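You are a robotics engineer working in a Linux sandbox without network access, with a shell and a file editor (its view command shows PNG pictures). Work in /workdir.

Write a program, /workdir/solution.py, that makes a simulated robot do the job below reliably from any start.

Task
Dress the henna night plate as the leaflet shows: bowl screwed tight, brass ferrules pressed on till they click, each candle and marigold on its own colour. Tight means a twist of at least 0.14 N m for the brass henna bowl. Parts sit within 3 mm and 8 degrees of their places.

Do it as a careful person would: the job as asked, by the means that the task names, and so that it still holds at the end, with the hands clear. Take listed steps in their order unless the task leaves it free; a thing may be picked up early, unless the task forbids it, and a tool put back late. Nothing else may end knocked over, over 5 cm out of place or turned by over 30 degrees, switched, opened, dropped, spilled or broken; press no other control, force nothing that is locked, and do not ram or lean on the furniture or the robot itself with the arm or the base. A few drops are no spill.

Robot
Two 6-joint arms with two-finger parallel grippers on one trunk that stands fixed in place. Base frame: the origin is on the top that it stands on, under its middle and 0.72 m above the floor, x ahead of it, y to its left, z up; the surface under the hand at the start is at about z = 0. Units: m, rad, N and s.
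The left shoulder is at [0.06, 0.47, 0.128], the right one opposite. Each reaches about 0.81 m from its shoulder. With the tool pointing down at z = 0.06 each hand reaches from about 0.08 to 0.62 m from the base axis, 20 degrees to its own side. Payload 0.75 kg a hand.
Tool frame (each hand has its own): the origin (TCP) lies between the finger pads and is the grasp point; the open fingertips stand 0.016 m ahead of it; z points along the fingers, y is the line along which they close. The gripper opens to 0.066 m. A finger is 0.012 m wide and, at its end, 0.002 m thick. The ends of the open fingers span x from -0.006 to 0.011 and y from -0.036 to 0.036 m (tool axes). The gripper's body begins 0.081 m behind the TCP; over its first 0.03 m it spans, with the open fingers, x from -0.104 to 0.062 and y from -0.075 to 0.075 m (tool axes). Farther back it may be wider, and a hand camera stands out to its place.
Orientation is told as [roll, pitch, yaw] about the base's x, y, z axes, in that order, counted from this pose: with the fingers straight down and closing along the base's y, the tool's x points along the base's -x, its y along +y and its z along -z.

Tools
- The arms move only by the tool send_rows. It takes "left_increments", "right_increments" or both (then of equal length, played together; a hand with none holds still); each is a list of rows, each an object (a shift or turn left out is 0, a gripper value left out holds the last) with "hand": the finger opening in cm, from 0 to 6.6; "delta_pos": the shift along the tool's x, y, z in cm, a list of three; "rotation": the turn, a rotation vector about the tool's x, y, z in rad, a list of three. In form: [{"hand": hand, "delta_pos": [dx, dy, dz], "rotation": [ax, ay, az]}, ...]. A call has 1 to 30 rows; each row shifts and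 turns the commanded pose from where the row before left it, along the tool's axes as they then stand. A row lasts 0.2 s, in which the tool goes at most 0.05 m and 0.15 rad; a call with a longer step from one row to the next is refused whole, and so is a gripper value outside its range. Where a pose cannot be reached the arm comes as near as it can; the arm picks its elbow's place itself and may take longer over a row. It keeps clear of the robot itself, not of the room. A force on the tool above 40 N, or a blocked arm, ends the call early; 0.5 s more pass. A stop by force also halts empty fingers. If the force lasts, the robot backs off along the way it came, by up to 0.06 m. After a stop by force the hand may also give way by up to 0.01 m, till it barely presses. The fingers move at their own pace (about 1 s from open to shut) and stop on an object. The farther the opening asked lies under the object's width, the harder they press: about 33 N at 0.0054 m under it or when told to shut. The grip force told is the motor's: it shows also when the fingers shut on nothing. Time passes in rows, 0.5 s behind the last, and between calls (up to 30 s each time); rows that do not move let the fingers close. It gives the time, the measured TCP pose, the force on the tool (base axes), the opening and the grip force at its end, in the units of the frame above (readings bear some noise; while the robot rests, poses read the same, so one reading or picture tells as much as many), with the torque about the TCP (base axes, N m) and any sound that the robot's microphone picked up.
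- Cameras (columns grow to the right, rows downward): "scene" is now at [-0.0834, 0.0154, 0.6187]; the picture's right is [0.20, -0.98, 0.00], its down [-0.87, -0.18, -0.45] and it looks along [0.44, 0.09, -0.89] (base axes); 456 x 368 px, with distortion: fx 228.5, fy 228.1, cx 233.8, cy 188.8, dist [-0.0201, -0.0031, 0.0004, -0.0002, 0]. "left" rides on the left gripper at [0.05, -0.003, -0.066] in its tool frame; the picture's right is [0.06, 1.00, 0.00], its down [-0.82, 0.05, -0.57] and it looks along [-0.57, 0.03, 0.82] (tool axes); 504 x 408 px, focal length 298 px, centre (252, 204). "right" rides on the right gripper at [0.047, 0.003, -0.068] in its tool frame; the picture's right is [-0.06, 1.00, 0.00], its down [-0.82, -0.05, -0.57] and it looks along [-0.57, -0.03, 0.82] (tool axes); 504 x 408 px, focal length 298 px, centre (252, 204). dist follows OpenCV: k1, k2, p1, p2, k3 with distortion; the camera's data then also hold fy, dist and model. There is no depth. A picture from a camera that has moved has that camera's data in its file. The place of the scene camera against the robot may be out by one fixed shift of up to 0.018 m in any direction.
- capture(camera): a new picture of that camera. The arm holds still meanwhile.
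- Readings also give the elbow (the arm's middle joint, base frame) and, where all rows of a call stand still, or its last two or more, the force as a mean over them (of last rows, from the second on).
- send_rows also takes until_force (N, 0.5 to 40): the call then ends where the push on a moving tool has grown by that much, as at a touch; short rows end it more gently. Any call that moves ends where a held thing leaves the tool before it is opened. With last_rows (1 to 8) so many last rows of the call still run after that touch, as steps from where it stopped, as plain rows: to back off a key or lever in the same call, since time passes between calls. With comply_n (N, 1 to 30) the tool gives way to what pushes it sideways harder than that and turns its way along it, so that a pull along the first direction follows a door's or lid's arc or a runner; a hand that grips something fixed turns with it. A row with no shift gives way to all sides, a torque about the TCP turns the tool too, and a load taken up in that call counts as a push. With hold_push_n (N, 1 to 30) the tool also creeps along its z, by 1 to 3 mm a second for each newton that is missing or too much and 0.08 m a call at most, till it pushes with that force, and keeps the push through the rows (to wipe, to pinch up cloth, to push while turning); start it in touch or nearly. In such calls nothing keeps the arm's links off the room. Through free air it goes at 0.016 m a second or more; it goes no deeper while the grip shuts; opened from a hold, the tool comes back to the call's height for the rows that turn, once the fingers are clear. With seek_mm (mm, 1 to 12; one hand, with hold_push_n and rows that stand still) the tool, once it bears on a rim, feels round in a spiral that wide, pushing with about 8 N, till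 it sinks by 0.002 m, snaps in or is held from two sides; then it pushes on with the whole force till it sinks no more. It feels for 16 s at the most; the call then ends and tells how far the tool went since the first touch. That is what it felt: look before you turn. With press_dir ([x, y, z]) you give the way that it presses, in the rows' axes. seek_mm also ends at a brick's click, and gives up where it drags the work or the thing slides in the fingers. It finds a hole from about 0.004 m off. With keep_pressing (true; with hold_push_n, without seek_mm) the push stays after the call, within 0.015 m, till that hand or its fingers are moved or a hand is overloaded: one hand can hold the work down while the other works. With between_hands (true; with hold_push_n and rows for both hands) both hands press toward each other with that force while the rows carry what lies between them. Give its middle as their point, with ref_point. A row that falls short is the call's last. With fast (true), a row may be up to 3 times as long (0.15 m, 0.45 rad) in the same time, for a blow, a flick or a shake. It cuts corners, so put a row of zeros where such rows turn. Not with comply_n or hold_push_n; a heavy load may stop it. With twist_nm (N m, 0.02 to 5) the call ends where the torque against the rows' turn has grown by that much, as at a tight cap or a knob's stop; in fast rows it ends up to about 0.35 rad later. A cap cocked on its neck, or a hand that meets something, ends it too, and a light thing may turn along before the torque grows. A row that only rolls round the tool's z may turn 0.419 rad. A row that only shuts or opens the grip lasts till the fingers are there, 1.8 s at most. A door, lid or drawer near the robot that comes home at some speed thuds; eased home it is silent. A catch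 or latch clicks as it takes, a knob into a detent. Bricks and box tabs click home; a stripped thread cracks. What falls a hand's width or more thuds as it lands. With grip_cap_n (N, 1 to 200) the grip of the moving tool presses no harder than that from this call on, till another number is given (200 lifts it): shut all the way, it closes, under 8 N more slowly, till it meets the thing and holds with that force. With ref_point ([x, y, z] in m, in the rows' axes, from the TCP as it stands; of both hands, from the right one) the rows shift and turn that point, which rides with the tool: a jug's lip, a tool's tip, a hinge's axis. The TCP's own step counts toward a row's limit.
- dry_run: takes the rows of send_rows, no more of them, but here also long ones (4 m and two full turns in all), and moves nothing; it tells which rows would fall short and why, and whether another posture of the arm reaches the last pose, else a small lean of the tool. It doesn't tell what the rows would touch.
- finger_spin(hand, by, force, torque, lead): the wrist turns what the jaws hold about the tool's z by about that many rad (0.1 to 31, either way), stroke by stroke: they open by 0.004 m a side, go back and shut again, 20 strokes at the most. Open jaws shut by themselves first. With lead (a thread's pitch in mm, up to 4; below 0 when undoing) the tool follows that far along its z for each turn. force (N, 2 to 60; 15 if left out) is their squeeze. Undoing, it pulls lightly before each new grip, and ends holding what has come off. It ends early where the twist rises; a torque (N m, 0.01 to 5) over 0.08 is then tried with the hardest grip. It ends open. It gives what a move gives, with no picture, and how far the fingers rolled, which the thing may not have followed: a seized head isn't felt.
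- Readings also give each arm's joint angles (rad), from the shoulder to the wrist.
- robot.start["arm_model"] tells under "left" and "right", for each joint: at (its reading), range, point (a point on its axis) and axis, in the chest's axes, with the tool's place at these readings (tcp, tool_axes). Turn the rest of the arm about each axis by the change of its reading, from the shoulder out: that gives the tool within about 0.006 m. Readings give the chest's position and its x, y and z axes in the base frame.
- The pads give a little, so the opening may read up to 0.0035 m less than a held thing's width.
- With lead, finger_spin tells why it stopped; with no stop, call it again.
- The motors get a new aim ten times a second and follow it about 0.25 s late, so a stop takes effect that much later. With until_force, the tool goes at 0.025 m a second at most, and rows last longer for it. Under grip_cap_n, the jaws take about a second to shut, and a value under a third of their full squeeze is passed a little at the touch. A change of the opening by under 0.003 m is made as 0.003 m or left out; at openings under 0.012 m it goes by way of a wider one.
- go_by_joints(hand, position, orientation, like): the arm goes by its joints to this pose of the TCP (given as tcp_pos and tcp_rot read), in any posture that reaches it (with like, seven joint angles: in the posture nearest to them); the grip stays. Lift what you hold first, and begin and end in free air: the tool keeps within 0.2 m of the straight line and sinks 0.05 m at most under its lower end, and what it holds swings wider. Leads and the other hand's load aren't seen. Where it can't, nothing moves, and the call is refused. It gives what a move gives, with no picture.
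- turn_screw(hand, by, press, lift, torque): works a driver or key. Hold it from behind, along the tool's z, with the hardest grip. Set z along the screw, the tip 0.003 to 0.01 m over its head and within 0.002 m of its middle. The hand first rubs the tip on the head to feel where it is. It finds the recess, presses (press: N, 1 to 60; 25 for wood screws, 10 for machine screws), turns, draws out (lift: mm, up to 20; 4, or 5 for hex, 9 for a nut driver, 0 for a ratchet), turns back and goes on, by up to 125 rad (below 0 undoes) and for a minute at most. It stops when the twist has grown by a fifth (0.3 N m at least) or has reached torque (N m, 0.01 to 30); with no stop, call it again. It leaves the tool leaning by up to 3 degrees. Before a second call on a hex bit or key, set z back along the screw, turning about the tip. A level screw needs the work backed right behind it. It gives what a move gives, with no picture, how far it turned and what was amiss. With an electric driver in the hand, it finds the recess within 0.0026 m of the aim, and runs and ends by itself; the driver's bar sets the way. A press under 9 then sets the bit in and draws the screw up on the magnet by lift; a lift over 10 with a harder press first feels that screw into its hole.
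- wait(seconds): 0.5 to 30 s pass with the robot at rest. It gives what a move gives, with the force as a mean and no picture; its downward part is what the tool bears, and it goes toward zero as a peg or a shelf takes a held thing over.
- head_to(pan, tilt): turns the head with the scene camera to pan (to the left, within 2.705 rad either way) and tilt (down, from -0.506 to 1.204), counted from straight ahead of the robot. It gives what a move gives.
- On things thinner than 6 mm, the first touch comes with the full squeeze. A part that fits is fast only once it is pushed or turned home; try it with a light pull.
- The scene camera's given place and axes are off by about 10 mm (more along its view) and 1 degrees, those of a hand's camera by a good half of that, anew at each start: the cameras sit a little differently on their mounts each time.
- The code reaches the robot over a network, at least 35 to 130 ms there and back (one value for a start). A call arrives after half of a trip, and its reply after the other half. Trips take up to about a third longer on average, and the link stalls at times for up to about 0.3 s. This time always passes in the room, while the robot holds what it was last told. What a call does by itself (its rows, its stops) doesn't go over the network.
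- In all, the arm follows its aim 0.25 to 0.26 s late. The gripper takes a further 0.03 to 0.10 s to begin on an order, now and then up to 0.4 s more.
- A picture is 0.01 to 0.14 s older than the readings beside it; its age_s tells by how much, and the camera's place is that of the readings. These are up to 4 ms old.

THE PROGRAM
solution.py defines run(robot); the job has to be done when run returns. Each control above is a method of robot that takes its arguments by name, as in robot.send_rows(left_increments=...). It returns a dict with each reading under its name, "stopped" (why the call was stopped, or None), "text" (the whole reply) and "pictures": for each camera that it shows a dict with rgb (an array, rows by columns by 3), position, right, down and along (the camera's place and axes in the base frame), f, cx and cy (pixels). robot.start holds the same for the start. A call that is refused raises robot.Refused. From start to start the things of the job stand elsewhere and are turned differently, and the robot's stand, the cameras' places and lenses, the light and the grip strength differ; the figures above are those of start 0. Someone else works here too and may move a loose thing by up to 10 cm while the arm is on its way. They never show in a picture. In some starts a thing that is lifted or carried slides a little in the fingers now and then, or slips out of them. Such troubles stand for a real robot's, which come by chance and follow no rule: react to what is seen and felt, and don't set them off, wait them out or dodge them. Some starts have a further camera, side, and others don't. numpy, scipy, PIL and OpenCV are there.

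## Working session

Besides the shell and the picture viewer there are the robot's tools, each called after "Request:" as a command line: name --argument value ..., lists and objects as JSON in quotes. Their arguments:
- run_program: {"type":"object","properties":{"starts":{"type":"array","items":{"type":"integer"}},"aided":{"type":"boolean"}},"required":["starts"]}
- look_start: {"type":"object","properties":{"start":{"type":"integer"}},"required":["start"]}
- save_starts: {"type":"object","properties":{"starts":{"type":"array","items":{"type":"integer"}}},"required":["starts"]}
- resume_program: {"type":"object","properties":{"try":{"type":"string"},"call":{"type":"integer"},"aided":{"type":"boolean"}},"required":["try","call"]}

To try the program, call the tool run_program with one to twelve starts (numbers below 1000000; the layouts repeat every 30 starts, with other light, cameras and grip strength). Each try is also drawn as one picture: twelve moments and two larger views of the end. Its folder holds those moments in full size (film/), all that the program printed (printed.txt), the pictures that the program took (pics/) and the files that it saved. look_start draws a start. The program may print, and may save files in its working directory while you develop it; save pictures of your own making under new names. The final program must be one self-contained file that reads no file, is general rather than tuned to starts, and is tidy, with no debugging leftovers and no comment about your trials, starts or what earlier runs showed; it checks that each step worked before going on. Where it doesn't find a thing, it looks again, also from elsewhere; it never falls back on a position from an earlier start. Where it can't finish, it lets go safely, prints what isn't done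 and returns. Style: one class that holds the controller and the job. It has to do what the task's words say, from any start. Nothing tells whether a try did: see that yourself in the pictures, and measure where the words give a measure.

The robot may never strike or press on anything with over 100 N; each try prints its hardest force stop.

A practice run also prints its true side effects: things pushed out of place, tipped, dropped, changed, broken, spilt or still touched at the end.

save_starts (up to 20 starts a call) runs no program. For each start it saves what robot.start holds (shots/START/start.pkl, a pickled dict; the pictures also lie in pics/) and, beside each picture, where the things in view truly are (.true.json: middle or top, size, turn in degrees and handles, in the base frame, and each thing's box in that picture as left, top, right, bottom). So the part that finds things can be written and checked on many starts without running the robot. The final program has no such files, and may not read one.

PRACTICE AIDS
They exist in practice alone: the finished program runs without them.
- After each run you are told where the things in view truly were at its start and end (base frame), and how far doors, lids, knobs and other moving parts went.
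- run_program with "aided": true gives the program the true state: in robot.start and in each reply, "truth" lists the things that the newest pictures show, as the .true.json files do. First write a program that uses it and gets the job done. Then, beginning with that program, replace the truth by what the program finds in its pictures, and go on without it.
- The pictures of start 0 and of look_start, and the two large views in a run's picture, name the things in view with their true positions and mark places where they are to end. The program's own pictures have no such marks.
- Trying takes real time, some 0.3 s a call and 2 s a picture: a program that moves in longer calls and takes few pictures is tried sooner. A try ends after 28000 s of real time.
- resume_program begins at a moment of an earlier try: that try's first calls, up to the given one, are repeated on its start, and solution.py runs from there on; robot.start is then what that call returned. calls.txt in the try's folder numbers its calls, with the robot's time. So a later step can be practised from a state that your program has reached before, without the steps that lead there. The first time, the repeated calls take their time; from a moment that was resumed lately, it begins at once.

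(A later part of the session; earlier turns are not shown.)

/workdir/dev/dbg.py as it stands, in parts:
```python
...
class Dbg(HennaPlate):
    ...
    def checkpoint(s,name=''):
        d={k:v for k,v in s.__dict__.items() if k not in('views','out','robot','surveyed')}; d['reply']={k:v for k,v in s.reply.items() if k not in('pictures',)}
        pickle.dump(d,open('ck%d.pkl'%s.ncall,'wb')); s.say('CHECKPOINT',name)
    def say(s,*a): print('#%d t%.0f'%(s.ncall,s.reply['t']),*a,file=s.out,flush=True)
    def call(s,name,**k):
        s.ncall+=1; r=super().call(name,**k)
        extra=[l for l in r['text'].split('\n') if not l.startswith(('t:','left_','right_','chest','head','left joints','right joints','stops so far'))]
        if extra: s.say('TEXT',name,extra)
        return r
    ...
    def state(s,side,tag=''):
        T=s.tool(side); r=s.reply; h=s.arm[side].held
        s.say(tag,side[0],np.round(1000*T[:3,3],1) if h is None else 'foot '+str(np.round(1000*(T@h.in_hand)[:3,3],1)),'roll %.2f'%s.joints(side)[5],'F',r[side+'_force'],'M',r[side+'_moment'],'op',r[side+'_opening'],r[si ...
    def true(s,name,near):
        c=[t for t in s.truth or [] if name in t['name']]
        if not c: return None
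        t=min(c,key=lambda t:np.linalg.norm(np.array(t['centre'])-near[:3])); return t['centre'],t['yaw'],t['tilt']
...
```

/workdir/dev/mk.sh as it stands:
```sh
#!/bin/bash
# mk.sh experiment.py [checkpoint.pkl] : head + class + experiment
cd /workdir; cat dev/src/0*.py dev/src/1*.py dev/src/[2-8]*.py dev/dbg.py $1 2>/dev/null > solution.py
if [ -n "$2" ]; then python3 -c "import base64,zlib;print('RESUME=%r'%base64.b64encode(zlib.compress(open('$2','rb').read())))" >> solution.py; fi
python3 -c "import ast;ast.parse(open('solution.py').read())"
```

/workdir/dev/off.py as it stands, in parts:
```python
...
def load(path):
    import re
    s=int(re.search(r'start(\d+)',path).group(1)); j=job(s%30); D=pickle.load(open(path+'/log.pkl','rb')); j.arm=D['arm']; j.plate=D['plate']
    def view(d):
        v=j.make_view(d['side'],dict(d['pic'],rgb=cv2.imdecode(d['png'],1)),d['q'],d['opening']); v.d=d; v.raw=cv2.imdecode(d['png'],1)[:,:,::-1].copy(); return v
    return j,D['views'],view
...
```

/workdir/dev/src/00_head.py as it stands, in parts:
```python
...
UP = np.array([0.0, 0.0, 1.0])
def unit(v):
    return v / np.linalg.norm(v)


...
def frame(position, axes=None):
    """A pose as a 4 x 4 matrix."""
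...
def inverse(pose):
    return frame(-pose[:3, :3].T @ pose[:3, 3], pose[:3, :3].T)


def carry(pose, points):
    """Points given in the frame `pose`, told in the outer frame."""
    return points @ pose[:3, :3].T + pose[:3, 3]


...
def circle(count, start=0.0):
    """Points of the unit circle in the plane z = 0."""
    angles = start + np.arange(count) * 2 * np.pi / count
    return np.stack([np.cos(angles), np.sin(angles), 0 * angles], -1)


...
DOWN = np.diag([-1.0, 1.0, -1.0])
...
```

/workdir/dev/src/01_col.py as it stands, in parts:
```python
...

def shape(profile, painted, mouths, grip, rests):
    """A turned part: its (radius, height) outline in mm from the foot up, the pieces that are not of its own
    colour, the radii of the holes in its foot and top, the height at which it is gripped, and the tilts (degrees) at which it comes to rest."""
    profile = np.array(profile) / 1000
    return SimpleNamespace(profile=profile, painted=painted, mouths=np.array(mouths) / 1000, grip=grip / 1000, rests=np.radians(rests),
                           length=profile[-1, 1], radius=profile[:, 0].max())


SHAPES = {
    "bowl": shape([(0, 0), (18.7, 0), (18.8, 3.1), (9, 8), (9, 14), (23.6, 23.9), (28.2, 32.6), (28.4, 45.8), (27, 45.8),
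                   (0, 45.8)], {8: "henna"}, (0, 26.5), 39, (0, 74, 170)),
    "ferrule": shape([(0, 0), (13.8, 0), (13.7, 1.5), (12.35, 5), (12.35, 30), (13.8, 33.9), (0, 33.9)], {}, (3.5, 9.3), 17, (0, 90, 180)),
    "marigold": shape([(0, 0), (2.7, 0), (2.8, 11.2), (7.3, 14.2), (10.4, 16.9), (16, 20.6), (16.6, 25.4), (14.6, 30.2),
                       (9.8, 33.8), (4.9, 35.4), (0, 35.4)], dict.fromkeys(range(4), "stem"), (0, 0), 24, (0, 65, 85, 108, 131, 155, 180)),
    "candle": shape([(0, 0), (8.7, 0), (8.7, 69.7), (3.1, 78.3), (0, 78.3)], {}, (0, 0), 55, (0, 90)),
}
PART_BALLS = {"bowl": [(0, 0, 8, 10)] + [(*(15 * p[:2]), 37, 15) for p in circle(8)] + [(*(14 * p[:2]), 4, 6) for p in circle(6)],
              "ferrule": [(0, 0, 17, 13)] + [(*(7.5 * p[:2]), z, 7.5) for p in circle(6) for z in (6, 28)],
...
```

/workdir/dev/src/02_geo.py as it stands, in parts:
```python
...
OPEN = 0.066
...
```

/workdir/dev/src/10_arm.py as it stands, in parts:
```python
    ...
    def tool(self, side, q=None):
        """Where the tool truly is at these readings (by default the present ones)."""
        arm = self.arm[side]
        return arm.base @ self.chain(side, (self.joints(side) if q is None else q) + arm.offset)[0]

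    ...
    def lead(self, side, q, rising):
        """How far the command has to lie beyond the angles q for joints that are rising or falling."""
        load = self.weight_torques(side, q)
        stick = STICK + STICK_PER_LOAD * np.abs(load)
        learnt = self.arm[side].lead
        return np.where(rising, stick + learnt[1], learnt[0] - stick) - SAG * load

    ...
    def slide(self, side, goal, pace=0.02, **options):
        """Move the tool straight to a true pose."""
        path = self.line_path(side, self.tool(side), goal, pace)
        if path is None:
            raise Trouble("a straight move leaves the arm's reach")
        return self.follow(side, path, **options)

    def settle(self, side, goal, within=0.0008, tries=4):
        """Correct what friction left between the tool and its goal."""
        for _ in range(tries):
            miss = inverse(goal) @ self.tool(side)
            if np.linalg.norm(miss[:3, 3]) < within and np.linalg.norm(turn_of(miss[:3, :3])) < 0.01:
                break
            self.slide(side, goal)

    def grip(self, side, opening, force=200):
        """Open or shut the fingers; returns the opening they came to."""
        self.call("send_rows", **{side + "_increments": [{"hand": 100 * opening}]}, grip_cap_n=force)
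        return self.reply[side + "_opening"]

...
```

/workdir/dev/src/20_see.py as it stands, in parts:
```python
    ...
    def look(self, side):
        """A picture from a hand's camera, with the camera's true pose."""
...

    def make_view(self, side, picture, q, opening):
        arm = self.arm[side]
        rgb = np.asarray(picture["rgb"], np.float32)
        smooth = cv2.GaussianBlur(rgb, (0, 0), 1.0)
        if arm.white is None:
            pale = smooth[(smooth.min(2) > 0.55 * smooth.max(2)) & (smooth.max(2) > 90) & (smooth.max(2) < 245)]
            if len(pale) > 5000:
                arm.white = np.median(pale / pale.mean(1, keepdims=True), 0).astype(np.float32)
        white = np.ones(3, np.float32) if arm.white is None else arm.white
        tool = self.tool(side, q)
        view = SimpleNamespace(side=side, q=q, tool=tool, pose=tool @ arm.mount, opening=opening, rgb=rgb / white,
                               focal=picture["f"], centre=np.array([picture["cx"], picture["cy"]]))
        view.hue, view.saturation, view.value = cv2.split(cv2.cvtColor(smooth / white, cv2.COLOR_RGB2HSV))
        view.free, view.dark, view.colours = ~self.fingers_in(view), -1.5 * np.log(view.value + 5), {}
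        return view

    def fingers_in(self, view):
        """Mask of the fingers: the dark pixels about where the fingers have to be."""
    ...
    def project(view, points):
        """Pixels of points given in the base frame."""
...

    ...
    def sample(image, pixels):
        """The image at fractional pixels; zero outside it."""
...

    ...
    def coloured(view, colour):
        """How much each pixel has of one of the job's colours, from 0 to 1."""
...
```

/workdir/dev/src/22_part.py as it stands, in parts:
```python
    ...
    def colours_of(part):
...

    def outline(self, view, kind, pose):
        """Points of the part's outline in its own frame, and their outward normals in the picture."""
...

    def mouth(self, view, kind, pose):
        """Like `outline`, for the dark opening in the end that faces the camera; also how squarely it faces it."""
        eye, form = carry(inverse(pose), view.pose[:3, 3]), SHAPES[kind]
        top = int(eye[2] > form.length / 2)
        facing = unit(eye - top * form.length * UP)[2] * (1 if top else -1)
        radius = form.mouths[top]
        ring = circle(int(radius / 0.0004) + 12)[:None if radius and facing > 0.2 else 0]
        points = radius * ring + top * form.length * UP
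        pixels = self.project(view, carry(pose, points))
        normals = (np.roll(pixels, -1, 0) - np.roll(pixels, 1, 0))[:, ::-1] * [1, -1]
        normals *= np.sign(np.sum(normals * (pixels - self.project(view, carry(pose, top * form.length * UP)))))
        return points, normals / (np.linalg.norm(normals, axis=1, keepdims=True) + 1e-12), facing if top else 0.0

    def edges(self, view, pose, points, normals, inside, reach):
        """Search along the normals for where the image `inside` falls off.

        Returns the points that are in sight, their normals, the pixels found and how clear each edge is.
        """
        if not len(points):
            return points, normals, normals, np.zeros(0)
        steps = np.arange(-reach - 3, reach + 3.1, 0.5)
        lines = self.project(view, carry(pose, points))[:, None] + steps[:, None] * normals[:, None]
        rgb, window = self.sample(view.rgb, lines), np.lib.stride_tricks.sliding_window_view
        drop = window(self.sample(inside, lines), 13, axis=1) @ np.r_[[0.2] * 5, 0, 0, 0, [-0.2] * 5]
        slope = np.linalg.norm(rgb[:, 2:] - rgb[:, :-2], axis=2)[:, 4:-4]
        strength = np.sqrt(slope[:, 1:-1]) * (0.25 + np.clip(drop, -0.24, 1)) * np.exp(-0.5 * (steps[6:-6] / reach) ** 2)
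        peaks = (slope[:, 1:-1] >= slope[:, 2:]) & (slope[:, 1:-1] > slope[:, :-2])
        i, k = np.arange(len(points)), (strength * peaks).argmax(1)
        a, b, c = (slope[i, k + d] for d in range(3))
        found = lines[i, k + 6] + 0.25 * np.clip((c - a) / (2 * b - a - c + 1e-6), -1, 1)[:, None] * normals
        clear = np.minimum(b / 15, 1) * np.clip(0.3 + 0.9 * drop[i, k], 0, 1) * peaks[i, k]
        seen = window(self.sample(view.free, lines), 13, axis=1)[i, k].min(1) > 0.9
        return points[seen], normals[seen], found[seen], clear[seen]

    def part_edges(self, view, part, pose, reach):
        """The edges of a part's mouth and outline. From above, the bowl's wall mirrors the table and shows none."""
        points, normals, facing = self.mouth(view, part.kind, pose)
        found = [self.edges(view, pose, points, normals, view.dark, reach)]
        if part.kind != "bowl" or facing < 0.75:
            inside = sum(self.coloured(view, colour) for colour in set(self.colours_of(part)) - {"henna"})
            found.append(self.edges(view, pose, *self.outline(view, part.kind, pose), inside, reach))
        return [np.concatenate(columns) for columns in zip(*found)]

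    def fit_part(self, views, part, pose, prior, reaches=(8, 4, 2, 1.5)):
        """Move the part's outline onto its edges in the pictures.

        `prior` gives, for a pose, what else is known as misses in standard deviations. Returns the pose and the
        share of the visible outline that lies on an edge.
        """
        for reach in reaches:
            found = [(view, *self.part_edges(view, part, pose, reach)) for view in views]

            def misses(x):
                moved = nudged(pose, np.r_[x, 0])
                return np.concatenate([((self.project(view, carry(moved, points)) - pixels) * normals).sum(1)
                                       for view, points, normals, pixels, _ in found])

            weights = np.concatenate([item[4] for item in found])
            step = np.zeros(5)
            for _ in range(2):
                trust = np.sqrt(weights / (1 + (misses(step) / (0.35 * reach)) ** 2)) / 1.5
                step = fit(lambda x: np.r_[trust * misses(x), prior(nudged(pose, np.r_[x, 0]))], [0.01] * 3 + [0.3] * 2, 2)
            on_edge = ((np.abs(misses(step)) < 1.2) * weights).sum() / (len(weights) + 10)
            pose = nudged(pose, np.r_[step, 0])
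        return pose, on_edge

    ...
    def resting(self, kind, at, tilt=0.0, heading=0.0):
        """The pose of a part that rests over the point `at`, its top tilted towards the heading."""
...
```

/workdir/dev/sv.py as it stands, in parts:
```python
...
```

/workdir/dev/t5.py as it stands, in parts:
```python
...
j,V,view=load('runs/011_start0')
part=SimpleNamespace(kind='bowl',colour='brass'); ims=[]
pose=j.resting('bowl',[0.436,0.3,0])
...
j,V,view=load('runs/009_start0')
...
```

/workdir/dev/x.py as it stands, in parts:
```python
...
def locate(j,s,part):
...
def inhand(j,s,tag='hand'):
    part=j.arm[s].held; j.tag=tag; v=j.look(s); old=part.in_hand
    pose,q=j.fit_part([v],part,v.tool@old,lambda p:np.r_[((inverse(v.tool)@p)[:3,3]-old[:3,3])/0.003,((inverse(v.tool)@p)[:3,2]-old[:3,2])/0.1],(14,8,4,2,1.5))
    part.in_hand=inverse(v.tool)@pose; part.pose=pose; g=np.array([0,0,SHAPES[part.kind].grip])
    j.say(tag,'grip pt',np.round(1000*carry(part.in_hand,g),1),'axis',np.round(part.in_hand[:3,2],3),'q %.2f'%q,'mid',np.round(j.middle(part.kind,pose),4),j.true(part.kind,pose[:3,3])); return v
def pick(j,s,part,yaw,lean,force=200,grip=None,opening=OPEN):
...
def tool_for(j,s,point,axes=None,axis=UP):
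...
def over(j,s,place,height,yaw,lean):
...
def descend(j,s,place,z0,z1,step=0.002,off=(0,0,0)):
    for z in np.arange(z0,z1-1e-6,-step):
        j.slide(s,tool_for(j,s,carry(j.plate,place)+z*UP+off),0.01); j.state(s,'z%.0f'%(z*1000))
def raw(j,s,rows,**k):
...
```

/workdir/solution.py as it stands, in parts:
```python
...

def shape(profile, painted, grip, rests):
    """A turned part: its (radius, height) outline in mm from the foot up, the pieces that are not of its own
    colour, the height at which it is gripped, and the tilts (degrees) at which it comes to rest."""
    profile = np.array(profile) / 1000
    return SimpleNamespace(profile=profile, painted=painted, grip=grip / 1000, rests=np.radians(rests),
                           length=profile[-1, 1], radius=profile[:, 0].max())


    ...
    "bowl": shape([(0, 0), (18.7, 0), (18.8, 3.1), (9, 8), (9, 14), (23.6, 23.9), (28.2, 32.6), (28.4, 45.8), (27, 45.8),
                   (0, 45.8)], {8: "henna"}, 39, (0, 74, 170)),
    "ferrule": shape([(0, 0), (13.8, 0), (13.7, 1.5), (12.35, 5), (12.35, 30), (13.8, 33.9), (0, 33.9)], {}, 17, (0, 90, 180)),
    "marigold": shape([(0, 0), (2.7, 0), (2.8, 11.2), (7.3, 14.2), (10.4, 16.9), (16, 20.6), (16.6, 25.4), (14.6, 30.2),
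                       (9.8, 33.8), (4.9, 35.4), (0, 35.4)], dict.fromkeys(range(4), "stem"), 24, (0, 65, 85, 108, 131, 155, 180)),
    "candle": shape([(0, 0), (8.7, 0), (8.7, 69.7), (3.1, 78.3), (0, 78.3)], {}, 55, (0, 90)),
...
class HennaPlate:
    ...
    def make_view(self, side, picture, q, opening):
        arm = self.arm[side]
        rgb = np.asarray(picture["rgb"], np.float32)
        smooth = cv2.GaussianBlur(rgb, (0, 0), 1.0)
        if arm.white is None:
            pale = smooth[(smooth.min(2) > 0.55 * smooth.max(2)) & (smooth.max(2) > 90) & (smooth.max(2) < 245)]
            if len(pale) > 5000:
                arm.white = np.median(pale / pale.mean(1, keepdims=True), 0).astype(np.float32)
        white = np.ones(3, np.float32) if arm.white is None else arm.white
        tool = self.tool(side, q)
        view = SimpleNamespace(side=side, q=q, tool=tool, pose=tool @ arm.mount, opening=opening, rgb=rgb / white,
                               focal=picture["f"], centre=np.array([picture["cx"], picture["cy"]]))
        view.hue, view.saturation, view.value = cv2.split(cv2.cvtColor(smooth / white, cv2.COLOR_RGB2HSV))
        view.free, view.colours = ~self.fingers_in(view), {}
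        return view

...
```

View /workdir/dev/a.png

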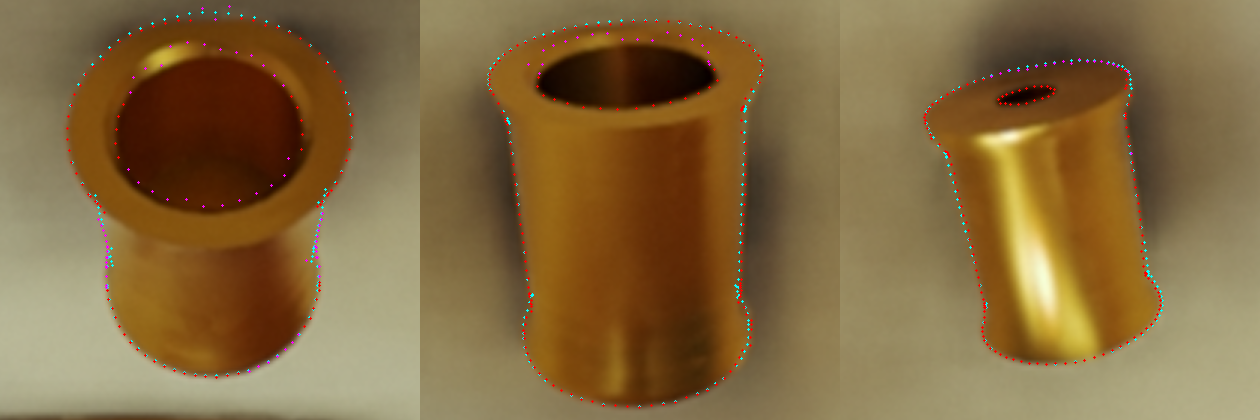

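```bash
cd /workdir; python3 - <<'E'
p='dev/src/22_part.py'; s=open(p).read()
a=s.index('    def mouth'); b=s.index('    def edges')
s=s[:a]+s[b:]
a=s.index('    def part_edges'); b=s.index('    def fit_part')
s=s[:a]+'''    def part_edges(self, view, part, pose, reach):
        """The edges of a part. From above, the bowl's wall mirrors the table, but the inside of its rim is clear."""
        top, found = carry(pose, SHAPES[part.kind].length * UP), []
        steep = unit(view.pose[:3, 3] - top) @ pose[:3, 2] if part.kind == "bowl" else 0.0
        if steep > 0.2:
            pixels = self.project(view, carry(pose, BOWL_RIM))
            normals = (np.roll(pixels, 1, 0) - np.roll(pixels, -1, 0))[:, ::-1] * [1, -1]
            normals /= np.linalg.norm(normals, axis=1, keepdims=True) + 1e-12
            found.append(self.edges(view, pose, BOWL_RIM, normals, -1.5 * np.log(view.value + 5), reach))
        if steep < 0.75:
            inside = sum(self.coloured(view, colour) for colour in set(self.colours_of(part)) - {"henna"})
            found.append(self.edges(view, pose, *self.outline(view, part.kind, pose), inside, reach))
        return [np.concatenate(columns) for columns in zip(*found)]

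'''+s[b:]
open(p,'w').write(s)
p='dev/src/20_see.py'; s=open(p).read()
s=s.replace("        view.free, view.dark, view.colours = ~self.fingers_in(view), -1.5 * np.log(view.value + 5), {}","        view.free, view.colours = ~self.fingers_in(view), {}")
open(p,'w').write(s)
p='dev/src/01_col.py'; s=open(p).read()
s=s.replace('def shape(profile, painted, mouths, grip, rests):','def shape(profile, painted, grip, rests):').replace('painted=painted, mouths=np.array(mouths) / 1000, grip','painted=painted, grip')
s=s.replace('colour, the radii of the holes in its foot and top, the height at which','colour, the height at which')
s=s.replace('{8: "henna"}, (0, 26.5), 39','{8: "henna"}, 39').replace('{}, (3.5, 9.3), 17,','{}, 17,').replace('"stem"), (0, 0), 24,','"stem"), 24,').replace('{}, (0, 0), 55,','{}, 55,')
s=s.replace('PART_BALLS =','BOWL_RIM = 0.0265 * circle(80) + 0.0458 * UP\nPART_BALLS =')
open(p,'w').write(s)
E
head -8 dev/t5.py > /tmp/t.py; python3 /tmp/t.py
cat >> dev/x.py <<'E'
def from_truth(j,s,part,name):
    j.tag='lost'; j.look(s); c,yaw,tilt=j.true(name,part.pose[:3,3]); j.say('truth',c,yaw,tilt)
    part.pose=j.resting(part.kind,np.array([c[0]+0.0015,c[1]+0.0015,0.004*(np.linalg.norm(c[:2]-j.plate[:2,3])<0.12)]))
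E
cat > dev/e7.py <<'E'
@guarded
def run(j):
    s='left'; b=j.parts[0]
    for k in range(3):
        try:
            locate(j,s,b); pick(j,s,b,-0.4,0.0,200,0.041)
            over(j,s,np.zeros(3),0.022,-1.0,0.0); j.checkpoint('over'); break
        except Trouble as e:
            j.say(e); j.arm[s].held=None; j.grip(s,OPEN); j.call('wait',seconds=1); from_truth(j,s,b,'bowl')
    descend(j,s,np.zeros(3),0.02,0.002); inhand(j,s,'down'); j.checkpoint('down')
E
cat dev/x.py dev/e7.py > /tmp/e.py; dev/mk.sh /tmp/e.py runs/011_start0/ck42.pkl
```

```text
[ 0.4368  0.3018 -0.0001] [-0.0111 -0.0275  0.9996] 0.8647058823529412
[0.4363 0.3013 0.0006] [0.002  0.0012 1.    ] 0.8888888888888888
[0.4364 0.301  0.0007] [0.0075 0.0005 1.    ] 0.8225980352783774
```

Request:
resume_program --try "011_start0" --call 42 --aided true

```text
start 0: the program ran to its end; ended at 136 s after 56 calls; force stops 0; side effects: henna bowl is still touched; picture: runs/012_start0/film.png
truly, at the start (base frame, m): henna night plate middle [0.331, 0.043, 0.011], turned -94.0 degrees; candle middle [0.385, -0.195, 0.039], turned 180.0 degrees; plastic marigold middle [0.036, 0.092, 0.018], turned -154.0 degrees; candle middle [0.445, -0.195, 0.039], turned 180.0 degrees; plastic marigold middle [0.361, 0.214, 0.018], turned 175.0 degrees; candle middle [0.385, -0.255, 0.039], turned 180.0 degrees; plastic marigold middle [0.185, 0.327, 0.018], turned 64.0 degrees; candle middle [0.445, -0.255, 0.039], turned 180.0 degrees; plastic marigold middle [0.281, 0.379, 0.018], turned 12.0 degrees; brass henna bowl middle [0.435, 0.299, 0.025], turned 15.0 degrees; candle ferrule middle [0.139, -0.102, 0.013], turned -135.0 degrees; candle ferrule middle [0.576, -0.224, 0.013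], turned 172.0 degrees; candle ferrule middle [0.314, -0.164, 0.013], turned -8.0 degrees; candle ferrule middle [0.045, -0.084, 0.013], turned 168.0 degrees; leaflet middle [0.613, 0.029, 0.133], turned -91.0 degrees; lac bangle middle [0.32, -0.445, 0.006], turned -90.0 degrees
truly, at the end (base frame, m): henna night plate middle [0.331, 0.043, 0.011], turned -94.0 degrees; candle middle [0.385, -0.195, 0.039], turned 180.0 degrees; plastic marigold middle [0.036, 0.092, 0.018], turned -154.0 degrees; candle middle [0.445, -0.195, 0.039], turned 180.0 degrees; plastic marigold middle [0.361, 0.214, 0.018], turned 175.0 degrees; candle middle [0.385, -0.255, 0.039], turned 180.0 degrees; plastic marigold middle [0.185, 0.327, 0.018], turned 64.0 degrees; candle middle [0.445, -0.255, 0.039], turned 180.0 degrees; plastic marigold middle [0.281, 0.379, 0.018], turned 12.0 degrees; brass henna bowl middle [0.333, 0.039, 0.041], turned -32.0 degrees; candle ferrule middle [0.139, -0.102, 0.013], turned -135.0 degrees; candle ferrule middle [0.576, -0.224, 0.013], turned 172.0 degrees; candle ferrule middle [0.314, -0.164, 0.013], turned -8.0 degrees; candle ferrule middle [0.045, -0.084, 0.013], turned 168.0 degrees; lac bangle middle [0.32, -0.445, 0.006], turned -90.0 degrees; lac bangle middle [0.225, -0.445, 0.006], turned -90.0 degrees
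```

```bash
cd /workdir; cat runs/012_start0/dbg.txt | cut -c1-200; python3 dev/sv.py 012_start0 s0.7 60-120
```

```text
#46 t76 located bowl [0.4366 0.3011 0.0228] [-0.0087 -0.0216  0.9997] 0.91 low -0.0005 ([0.435, 0.299, 0.025], 15.0, 0)
#49 t82 pre [-0.   0.   0.5] 0.89
#50 t84 at l [439.  300.1  48.2] roll 0.02 F [1.1, -0.7, 3.1] M [0.16, 0.15, -0.06] op 0.0661 0.0 
#51 t86 shut l [439.  299.8  47.8] roll 0.02 F [-1.8, 0.8, 3.5] M [0.11, -0.19, 0.0] op 0.0552 33.1 
#52 t86 gripped grip pt [2.9 0.4 8.5] axis [-0.002 -0.    -1.   ] q 0.84 mid [0.4365 0.3012 0.0232] ([0.435, 0.299, 0.025], 15.0, 0)
#54 t88 lifted grip pt [2.9 0.4 8.4] axis [-0.007  0.001 -1.   ] q 0.84 mid [0.4363 0.301  0.0736] ([0.435, 0.299, 0.075], 15.0, 0)
#55 t90 TEXT send_rows ['stopped in row 8 (left hand): the held thing left the tool; the commanded pose is now the measured one']
#55 t90 stopped in row 8 (left hand): the held thing left the tool; the commanded pose is now the measured one
#58 t94 truth [0.415, 0.18, 0.025] 3.0 0
#62 t100 located bowl [0.4167 0.1821 0.0227] [-0.0068 -0.0113  0.9999] 0.94 low -0.0004 ([0.415, 0.18, 0.025], 3.0, 0)
#65 t106 pre [-0.1  0.2  0.6] 0.89
#70 t111 at l [419.2 180.5  48.7] roll 0.28 F [-0.5, 0.5, 2.0] M [-0.07, -0.21, -0.03] op 0.0661 0.0 
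#71 t112 shut l [418.9 180.3  48.7] roll 0.28 F [5.2, -4.1, 6.8] M [0.25, 0.17, 0.01] op 0.0557 32.1 
#72 t112 gripped grip pt [3.2 0.3 9. ] axis [-0.003 -0.    -1.   ] q 0.84 mid [0.4161 0.1818 0.0236] ([0.415, 0.18, 0.025], 2.0, 0)
#74 t114 lifted grip pt [3.2 0.4 9. ] axis [-0.002  0.001 -1.   ] q 0.84 mid [0.4179 0.1807 0.0775] ([0.417, 0.178, 0.079], 2.0, 1)
#76 t117 over grip pt [4.1 1.2 8.3] axis [ 0.01   0.065 -0.998] q 0.71 mid [0.3338 0.0455 0.071 ] ([0.333, 0.042, 0.071], -32.0, 1)
#76 t117 plate [-0.1  0.3  0. ] 18
#82 t122 over grip pt [4.2 1.2 8.2] axis [ 0.006  0.069 -0.998] q 0.72 mid [0.3327 0.0445 0.0492] ([0.332, 0.041, 0.049], -32.0, 4)
#82 t122 plate [ 0.1 -0.1 -0.1] 18
#87 t126 over l foot [332.1  45.2  26.1] roll 0.04 F [0.9, -0.8, -5.4] M [0.02, -0.05, -0.02] op 0.0557 32.8 
#87 t126 want [332.7  44.9   4. ]
#87 t126 CHECKPOINT over
#88 t127 z20 l foot [333.2  43.3  24.6] roll 0.05 F [1.0, -1.4, 2.8] M [0.15, 0.13, -0.02] op 0.0557 32.8 
#89 t128 z18 l foot [333.2  44.7  21.6] roll 0.04 F [1.4, -2.8, 2.6] M [0.15, 0.18, 0.05] op 0.0557 33.3 
#90 t128 z16 l foot [332.8  44.8  21.1] roll 0.04 F [0.8, -1.6, 3.1] M [0.06, -0.03, -0.03] op 0.0557 33.1 
#91 t129 z14 l foot [332.8  44.8  17.7] roll 0.05 F [0.8, -1.0, 2.4] M [0.08, 0.16, 0.02] op 0.0557 32.9 
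#92 t130 z12 l foot [332.9  44.9  17.7] roll 0.05 F [-0.7, 0.0, 3.3] M [0.17, 0.22, 0.01] op 0.0557 33.1 
#93 t131 z10 l foot [333.4  44.1  17.7] roll 0.05 F [2.5, -2.6, 11.5] M [0.35, 0.28, 0.03] op 0.0557 33.0 
#94 t132 z8 l foot [334.1  42.6  17.4] roll 0.05 F [1.6, -4.1, 12.2] M [0.27, 0.12, -0.05] op 0.0557 32.4 
#95 t133 z6 l foot [334.6  41.7  17.3] roll 0.05 F [3.1, -5.2, 16.4] M [0.39, 0.2, -0.03] op 0.0557 32.3 
#96 t134 z4 l foot [335.5  40.5  17. ] roll 0.05 F [3.5, -6.2, 20.4] M [0.38, 0.1, 0.01] op 0.0557 32.7 
#97 t136 z2 l foot [335.5  40.3  17. ] roll 0.05 F [4.6, -6.2, 22.4] M [0.07, 0.04, -0.02] op 0.0557 32.8 
#98 t136 down grip pt [3.9 1.1 8.6] axis [-0.097  0.041 -0.994] q 0.67 mid [0.3347 0.0422 0.0395] ([0.333, 0.039, 0.041], -32.0, 8)
#98 t136 CHECKPOINT down
```

View /workdir/dev/a.png

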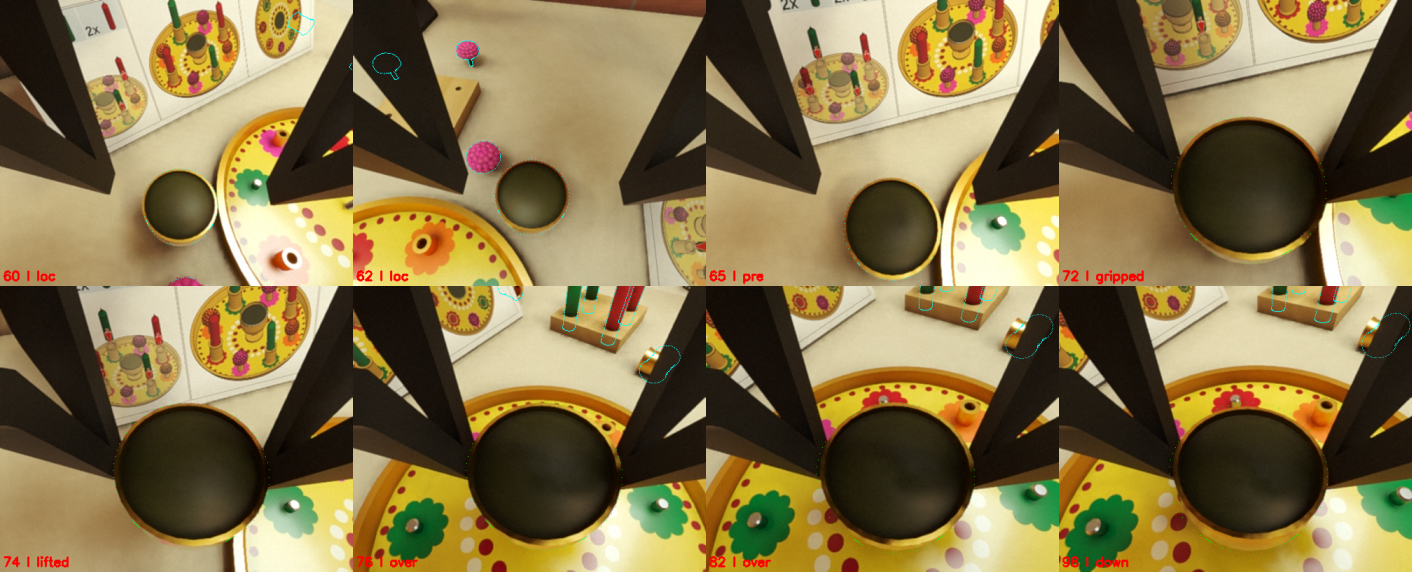

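```bash
cd /workdir; python3 - <<'E'
p='dev/x.py'; s=open(p).read()
a=s.index('    pose,q=j.fit_part([v],part,v.tool@old'); b=s.index('    part.in_hand=inverse(v.tool)@pose')
s=s[:a]+'''    g=np.array([0,0,SHAPES[part.kind].grip]); loose=4 if tag=='gripped' else 1
    def prior(p):
        h=inverse(v.tool)@p
        return np.r_[(carry(h,g)-carry(old,g))/[0.003,0.0003*loose,0.003],(h[:3,2]-old[:3,2])/[0.1,0.01*loose,0.1]]
    pose,q=max((j.fit_part([v],part,v.tool@old,prior,r) for r in ((3,2,1.5),(14,8,4,2,1.5))),key=lambda r:r[1])
'''+s[b:]
s=s.replace("j.slide(s,tool_for(j,s,carry(j.plate,place)+z*UP+off),0.01); j.state","L=j.arm[s].lead.copy(); j.slide(s,tool_for(j,s,carry(j.plate,place)+z*UP+off),0.01); j.arm[s].lead=L; j.state")
open(p,'w').write(s)
E
cat > dev/e7.py <<'E'
@guarded
def run(j):
    s='left'; b=j.parts[0]
    b.in_hand=frame([0.0032,0.0004,0.048],DOWN); inhand(j,s)
    T=tool_for(j,s,j.plate[:3,3]+0.019*UP); j.slide(s,T); j.settle(s,T,0.0004); inhand(j,s); j.state(s)
    descend(j,s,np.zeros(3),0.016,0.002); inhand(j,s,'down'); j.checkpoint('down')
E
cat dev/x.py dev/e7.py > /tmp/e.py; dev/mk.sh /tmp/e.py runs/012_start0/ck87.pkl; tail -3 runs/012_start0/calls.txt | cut -c1-150
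```

```text
96 134.4 s send_rows
97 135.8 s send_rows
98 135.9 s capture
```

Request:
resume_program --try "012_start0" --call 87 --aided true

```text
start 0: the program ran to its end; ended at 160 s after 16 calls; force stops 0; side effects: none; picture: runs/013_start0/film.png
truly, at the start (base frame, m): henna night plate middle [0.331, 0.043, 0.011], turned -94.0 degrees; candle middle [0.385, -0.195, 0.039], turned 180.0 degrees; plastic marigold middle [0.036, 0.092, 0.018], turned -154.0 degrees; candle middle [0.445, -0.195, 0.039], turned 180.0 degrees; plastic marigold middle [0.361, 0.214, 0.018], turned 175.0 degrees; candle middle [0.385, -0.255, 0.039], turned 180.0 degrees; plastic marigold middle [0.185, 0.327, 0.018], turned 64.0 degrees; candle middle [0.445, -0.255, 0.039], turned 180.0 degrees; plastic marigold middle [0.281, 0.379, 0.018], turned 12.0 degrees; brass henna bowl middle [0.435, 0.299, 0.025], turned 15.0 degrees; candle ferrule middle [0.139, -0.102, 0.013], turned -135.0 degrees; candle ferrule middle [0.576, -0.224, 0.013], turned 172.0 degrees; candle ferrule middle [0.314, -0.164, 0.013], turned -8.0 degrees; candle ferrule middle [0.045, -0.084, 0.013], turned 168.0 degrees; leaflet middle [0.613, 0.029, 0.133], turned -91.0 degrees; lac bangle middle [0.32, -0.445, 0.006], turned -90.0 degrees
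truly, at the end (base frame, m): henna night plate middle [0.331, 0.043, 0.011], turned -94.0 degrees; candle middle [0.385, -0.195, 0.039], turned 180.0 degrees; plastic marigold middle [0.036, 0.092, 0.018], turned -154.0 degrees; candle middle [0.445, -0.195, 0.039], turned 180.0 degrees; plastic marigold middle [0.361, 0.214, 0.018], turned 175.0 degrees; candle middle [0.385, -0.255, 0.039], turned 180.0 degrees; plastic marigold middle [0.185, 0.327, 0.018], turned 64.0 degrees; candle middle [0.445, -0.255, 0.039], turned 180.0 degrees; plastic marigold middle [0.281, 0.379, 0.018], turned 12.0 degrees; brass henna bowl middle [0.331, 0.043, 0.032], turned -23.0 degrees; candle ferrule middle [0.139, -0.102, 0.013], turned -135.0 degrees; candle ferrule middle [0.576, -0.224, 0.013], turned 172.0 degrees; candle ferrule middle [0.314, -0.164, 0.013], turned -8.0 degrees; candle ferrule middle [0.045, -0.084, 0.013], turned 168.0 degrees; lac bangle middle [0.32, -0.445, 0.006], turned -90.0 degrees; lac bangle middle [0.225, -0.445, 0.006], turned -90.0 degrees
```

```bash
cd /workdir; cat $(ls -d runs/*|tail -1)/dbg.txt | cut -c1-200
```

```text
#88 t126 hand grip pt [ 3.2  0.4 10.1] axis [-0.003  0.    -1.   ] q 0.06 mid [0.333  0.0447 0.047 ] ([0.331, 0.043, 0.032], -23.0, 0)
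#94 t136 hand grip pt [ 2.9  0.4 10.1] axis [-0.002 -0.    -1.   ] q 0.08 mid [ 0.2736 -0.0212  0.0435] ([0.331, 0.043, 0.032], -23.0, 0)
#94 t136  l foot [273.8 -21.6  20.6] roll -0.00 F [7.7, -15.1, 0.1] M [0.16, 0.14, 0.0] op 0.0 25.8 
#95 t139 z16 l foot [276.2 -19.7  18.8] roll -0.17 F [6.5, -14.6, 0.2] M [0.22, 0.11, -0.01] op 0.0 26.3 
#96 t142 z14 l foot [276.4 -18.8  16.7] roll -0.33 F [7.4, -15.1, -0.8] M [0.16, 0.13, -0.01] op 0.0 25.8 
#97 t145 z12 l foot [276.3 -18.6  13.8] roll -0.48 F [6.5, -15.2, 0.2] M [0.15, 0.09, -0.01] op 0.0 25.8 
#98 t148 z10 l foot [276.  -20.1  13. ] roll -0.64 F [5.8, -14.7, -1.0] M [0.22, 0.1, -0.01] op 0.0 25.5 
#99 t151 z8 l foot [276.9 -19.5  10.4] roll -0.80 F [6.7, -14.5, -0.7] M [0.18, 0.08, 0.0] op 0.0 25.9 
#100 t154 z6 l foot [275.9 -19.5   9.9] roll -0.96 F [7.2, -14.3, -0.9] M [0.18, 0.17, 0.01] op 0.0 25.6 
#101 t157 z4 l foot [275.3 -18.8   7.1] roll -1.11 F [6.4, -13.8, -1.5] M [0.15, 0.13, 0.01] op 0.0 25.7 
#102 t160 z2 l foot [275.5 -20.2   4.8] roll -1.28 F [4.1, -8.6, -1.4] M [-0.2, -0.07, 0.04] op 0.0 25.1 
#103 t160 down grip pt [3.1 0.3 9.4] axis [-0.004  0.    -1.   ] q 0.10 mid [ 0.2753 -0.0194  0.0284] ([0.331, 0.043, 0.032], -23.0, 0)
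#103 t160 CHECKPOINT down
```

```bash
cd /workdir; cat > dev/t4.py <<'E'
exec(open('/workdir/dev/off.py').read())
rows=[[],[]]
for s in (2,6,14,22):
    j,V,view=load(f'runs/010_start{s}')
    xs,ys=np.arange(0.68,-0.1,-0.003),np.arange(0.65,-0.55,-0.003)
    G=np.stack(np.meshgrid(xs,ys,[0.02],indexing='ij'),-1)[:,:,0]; have=0;seen=0; rgb=0
    for d in V:
        if d['tag'] in('survey','leaf'):
            v=view(d); px=j.project(v,G); ok=(np.linalg.norm(G-v.pose[:3,3],axis=2)<0.55); w=j.sample(v.free,px)*ok
            seen=seen+w; have=have+j.sample(v.saturation,px)*w; rgb=rgb+j.sample(v.rgb/np.median(v.value[v.free]),px)*w[...,None]
    im=np.clip(rgb/(seen[...,None]+1e-3)*170,0,255).astype(np.uint8)[:,:,::-1].copy(); im[seen<1.5,2]=255; rows[0].append(im)
    rows[1].append(cv2.applyColorMap((have/(seen+1e-3)*255).astype(np.uint8),cv2.COLORMAP_TURBO))
cv2.imwrite('dev/a.png',np.vstack([np.hstack(r) for r in rows]))
E
python3 dev/t4.py
```

```text
(no output)
```

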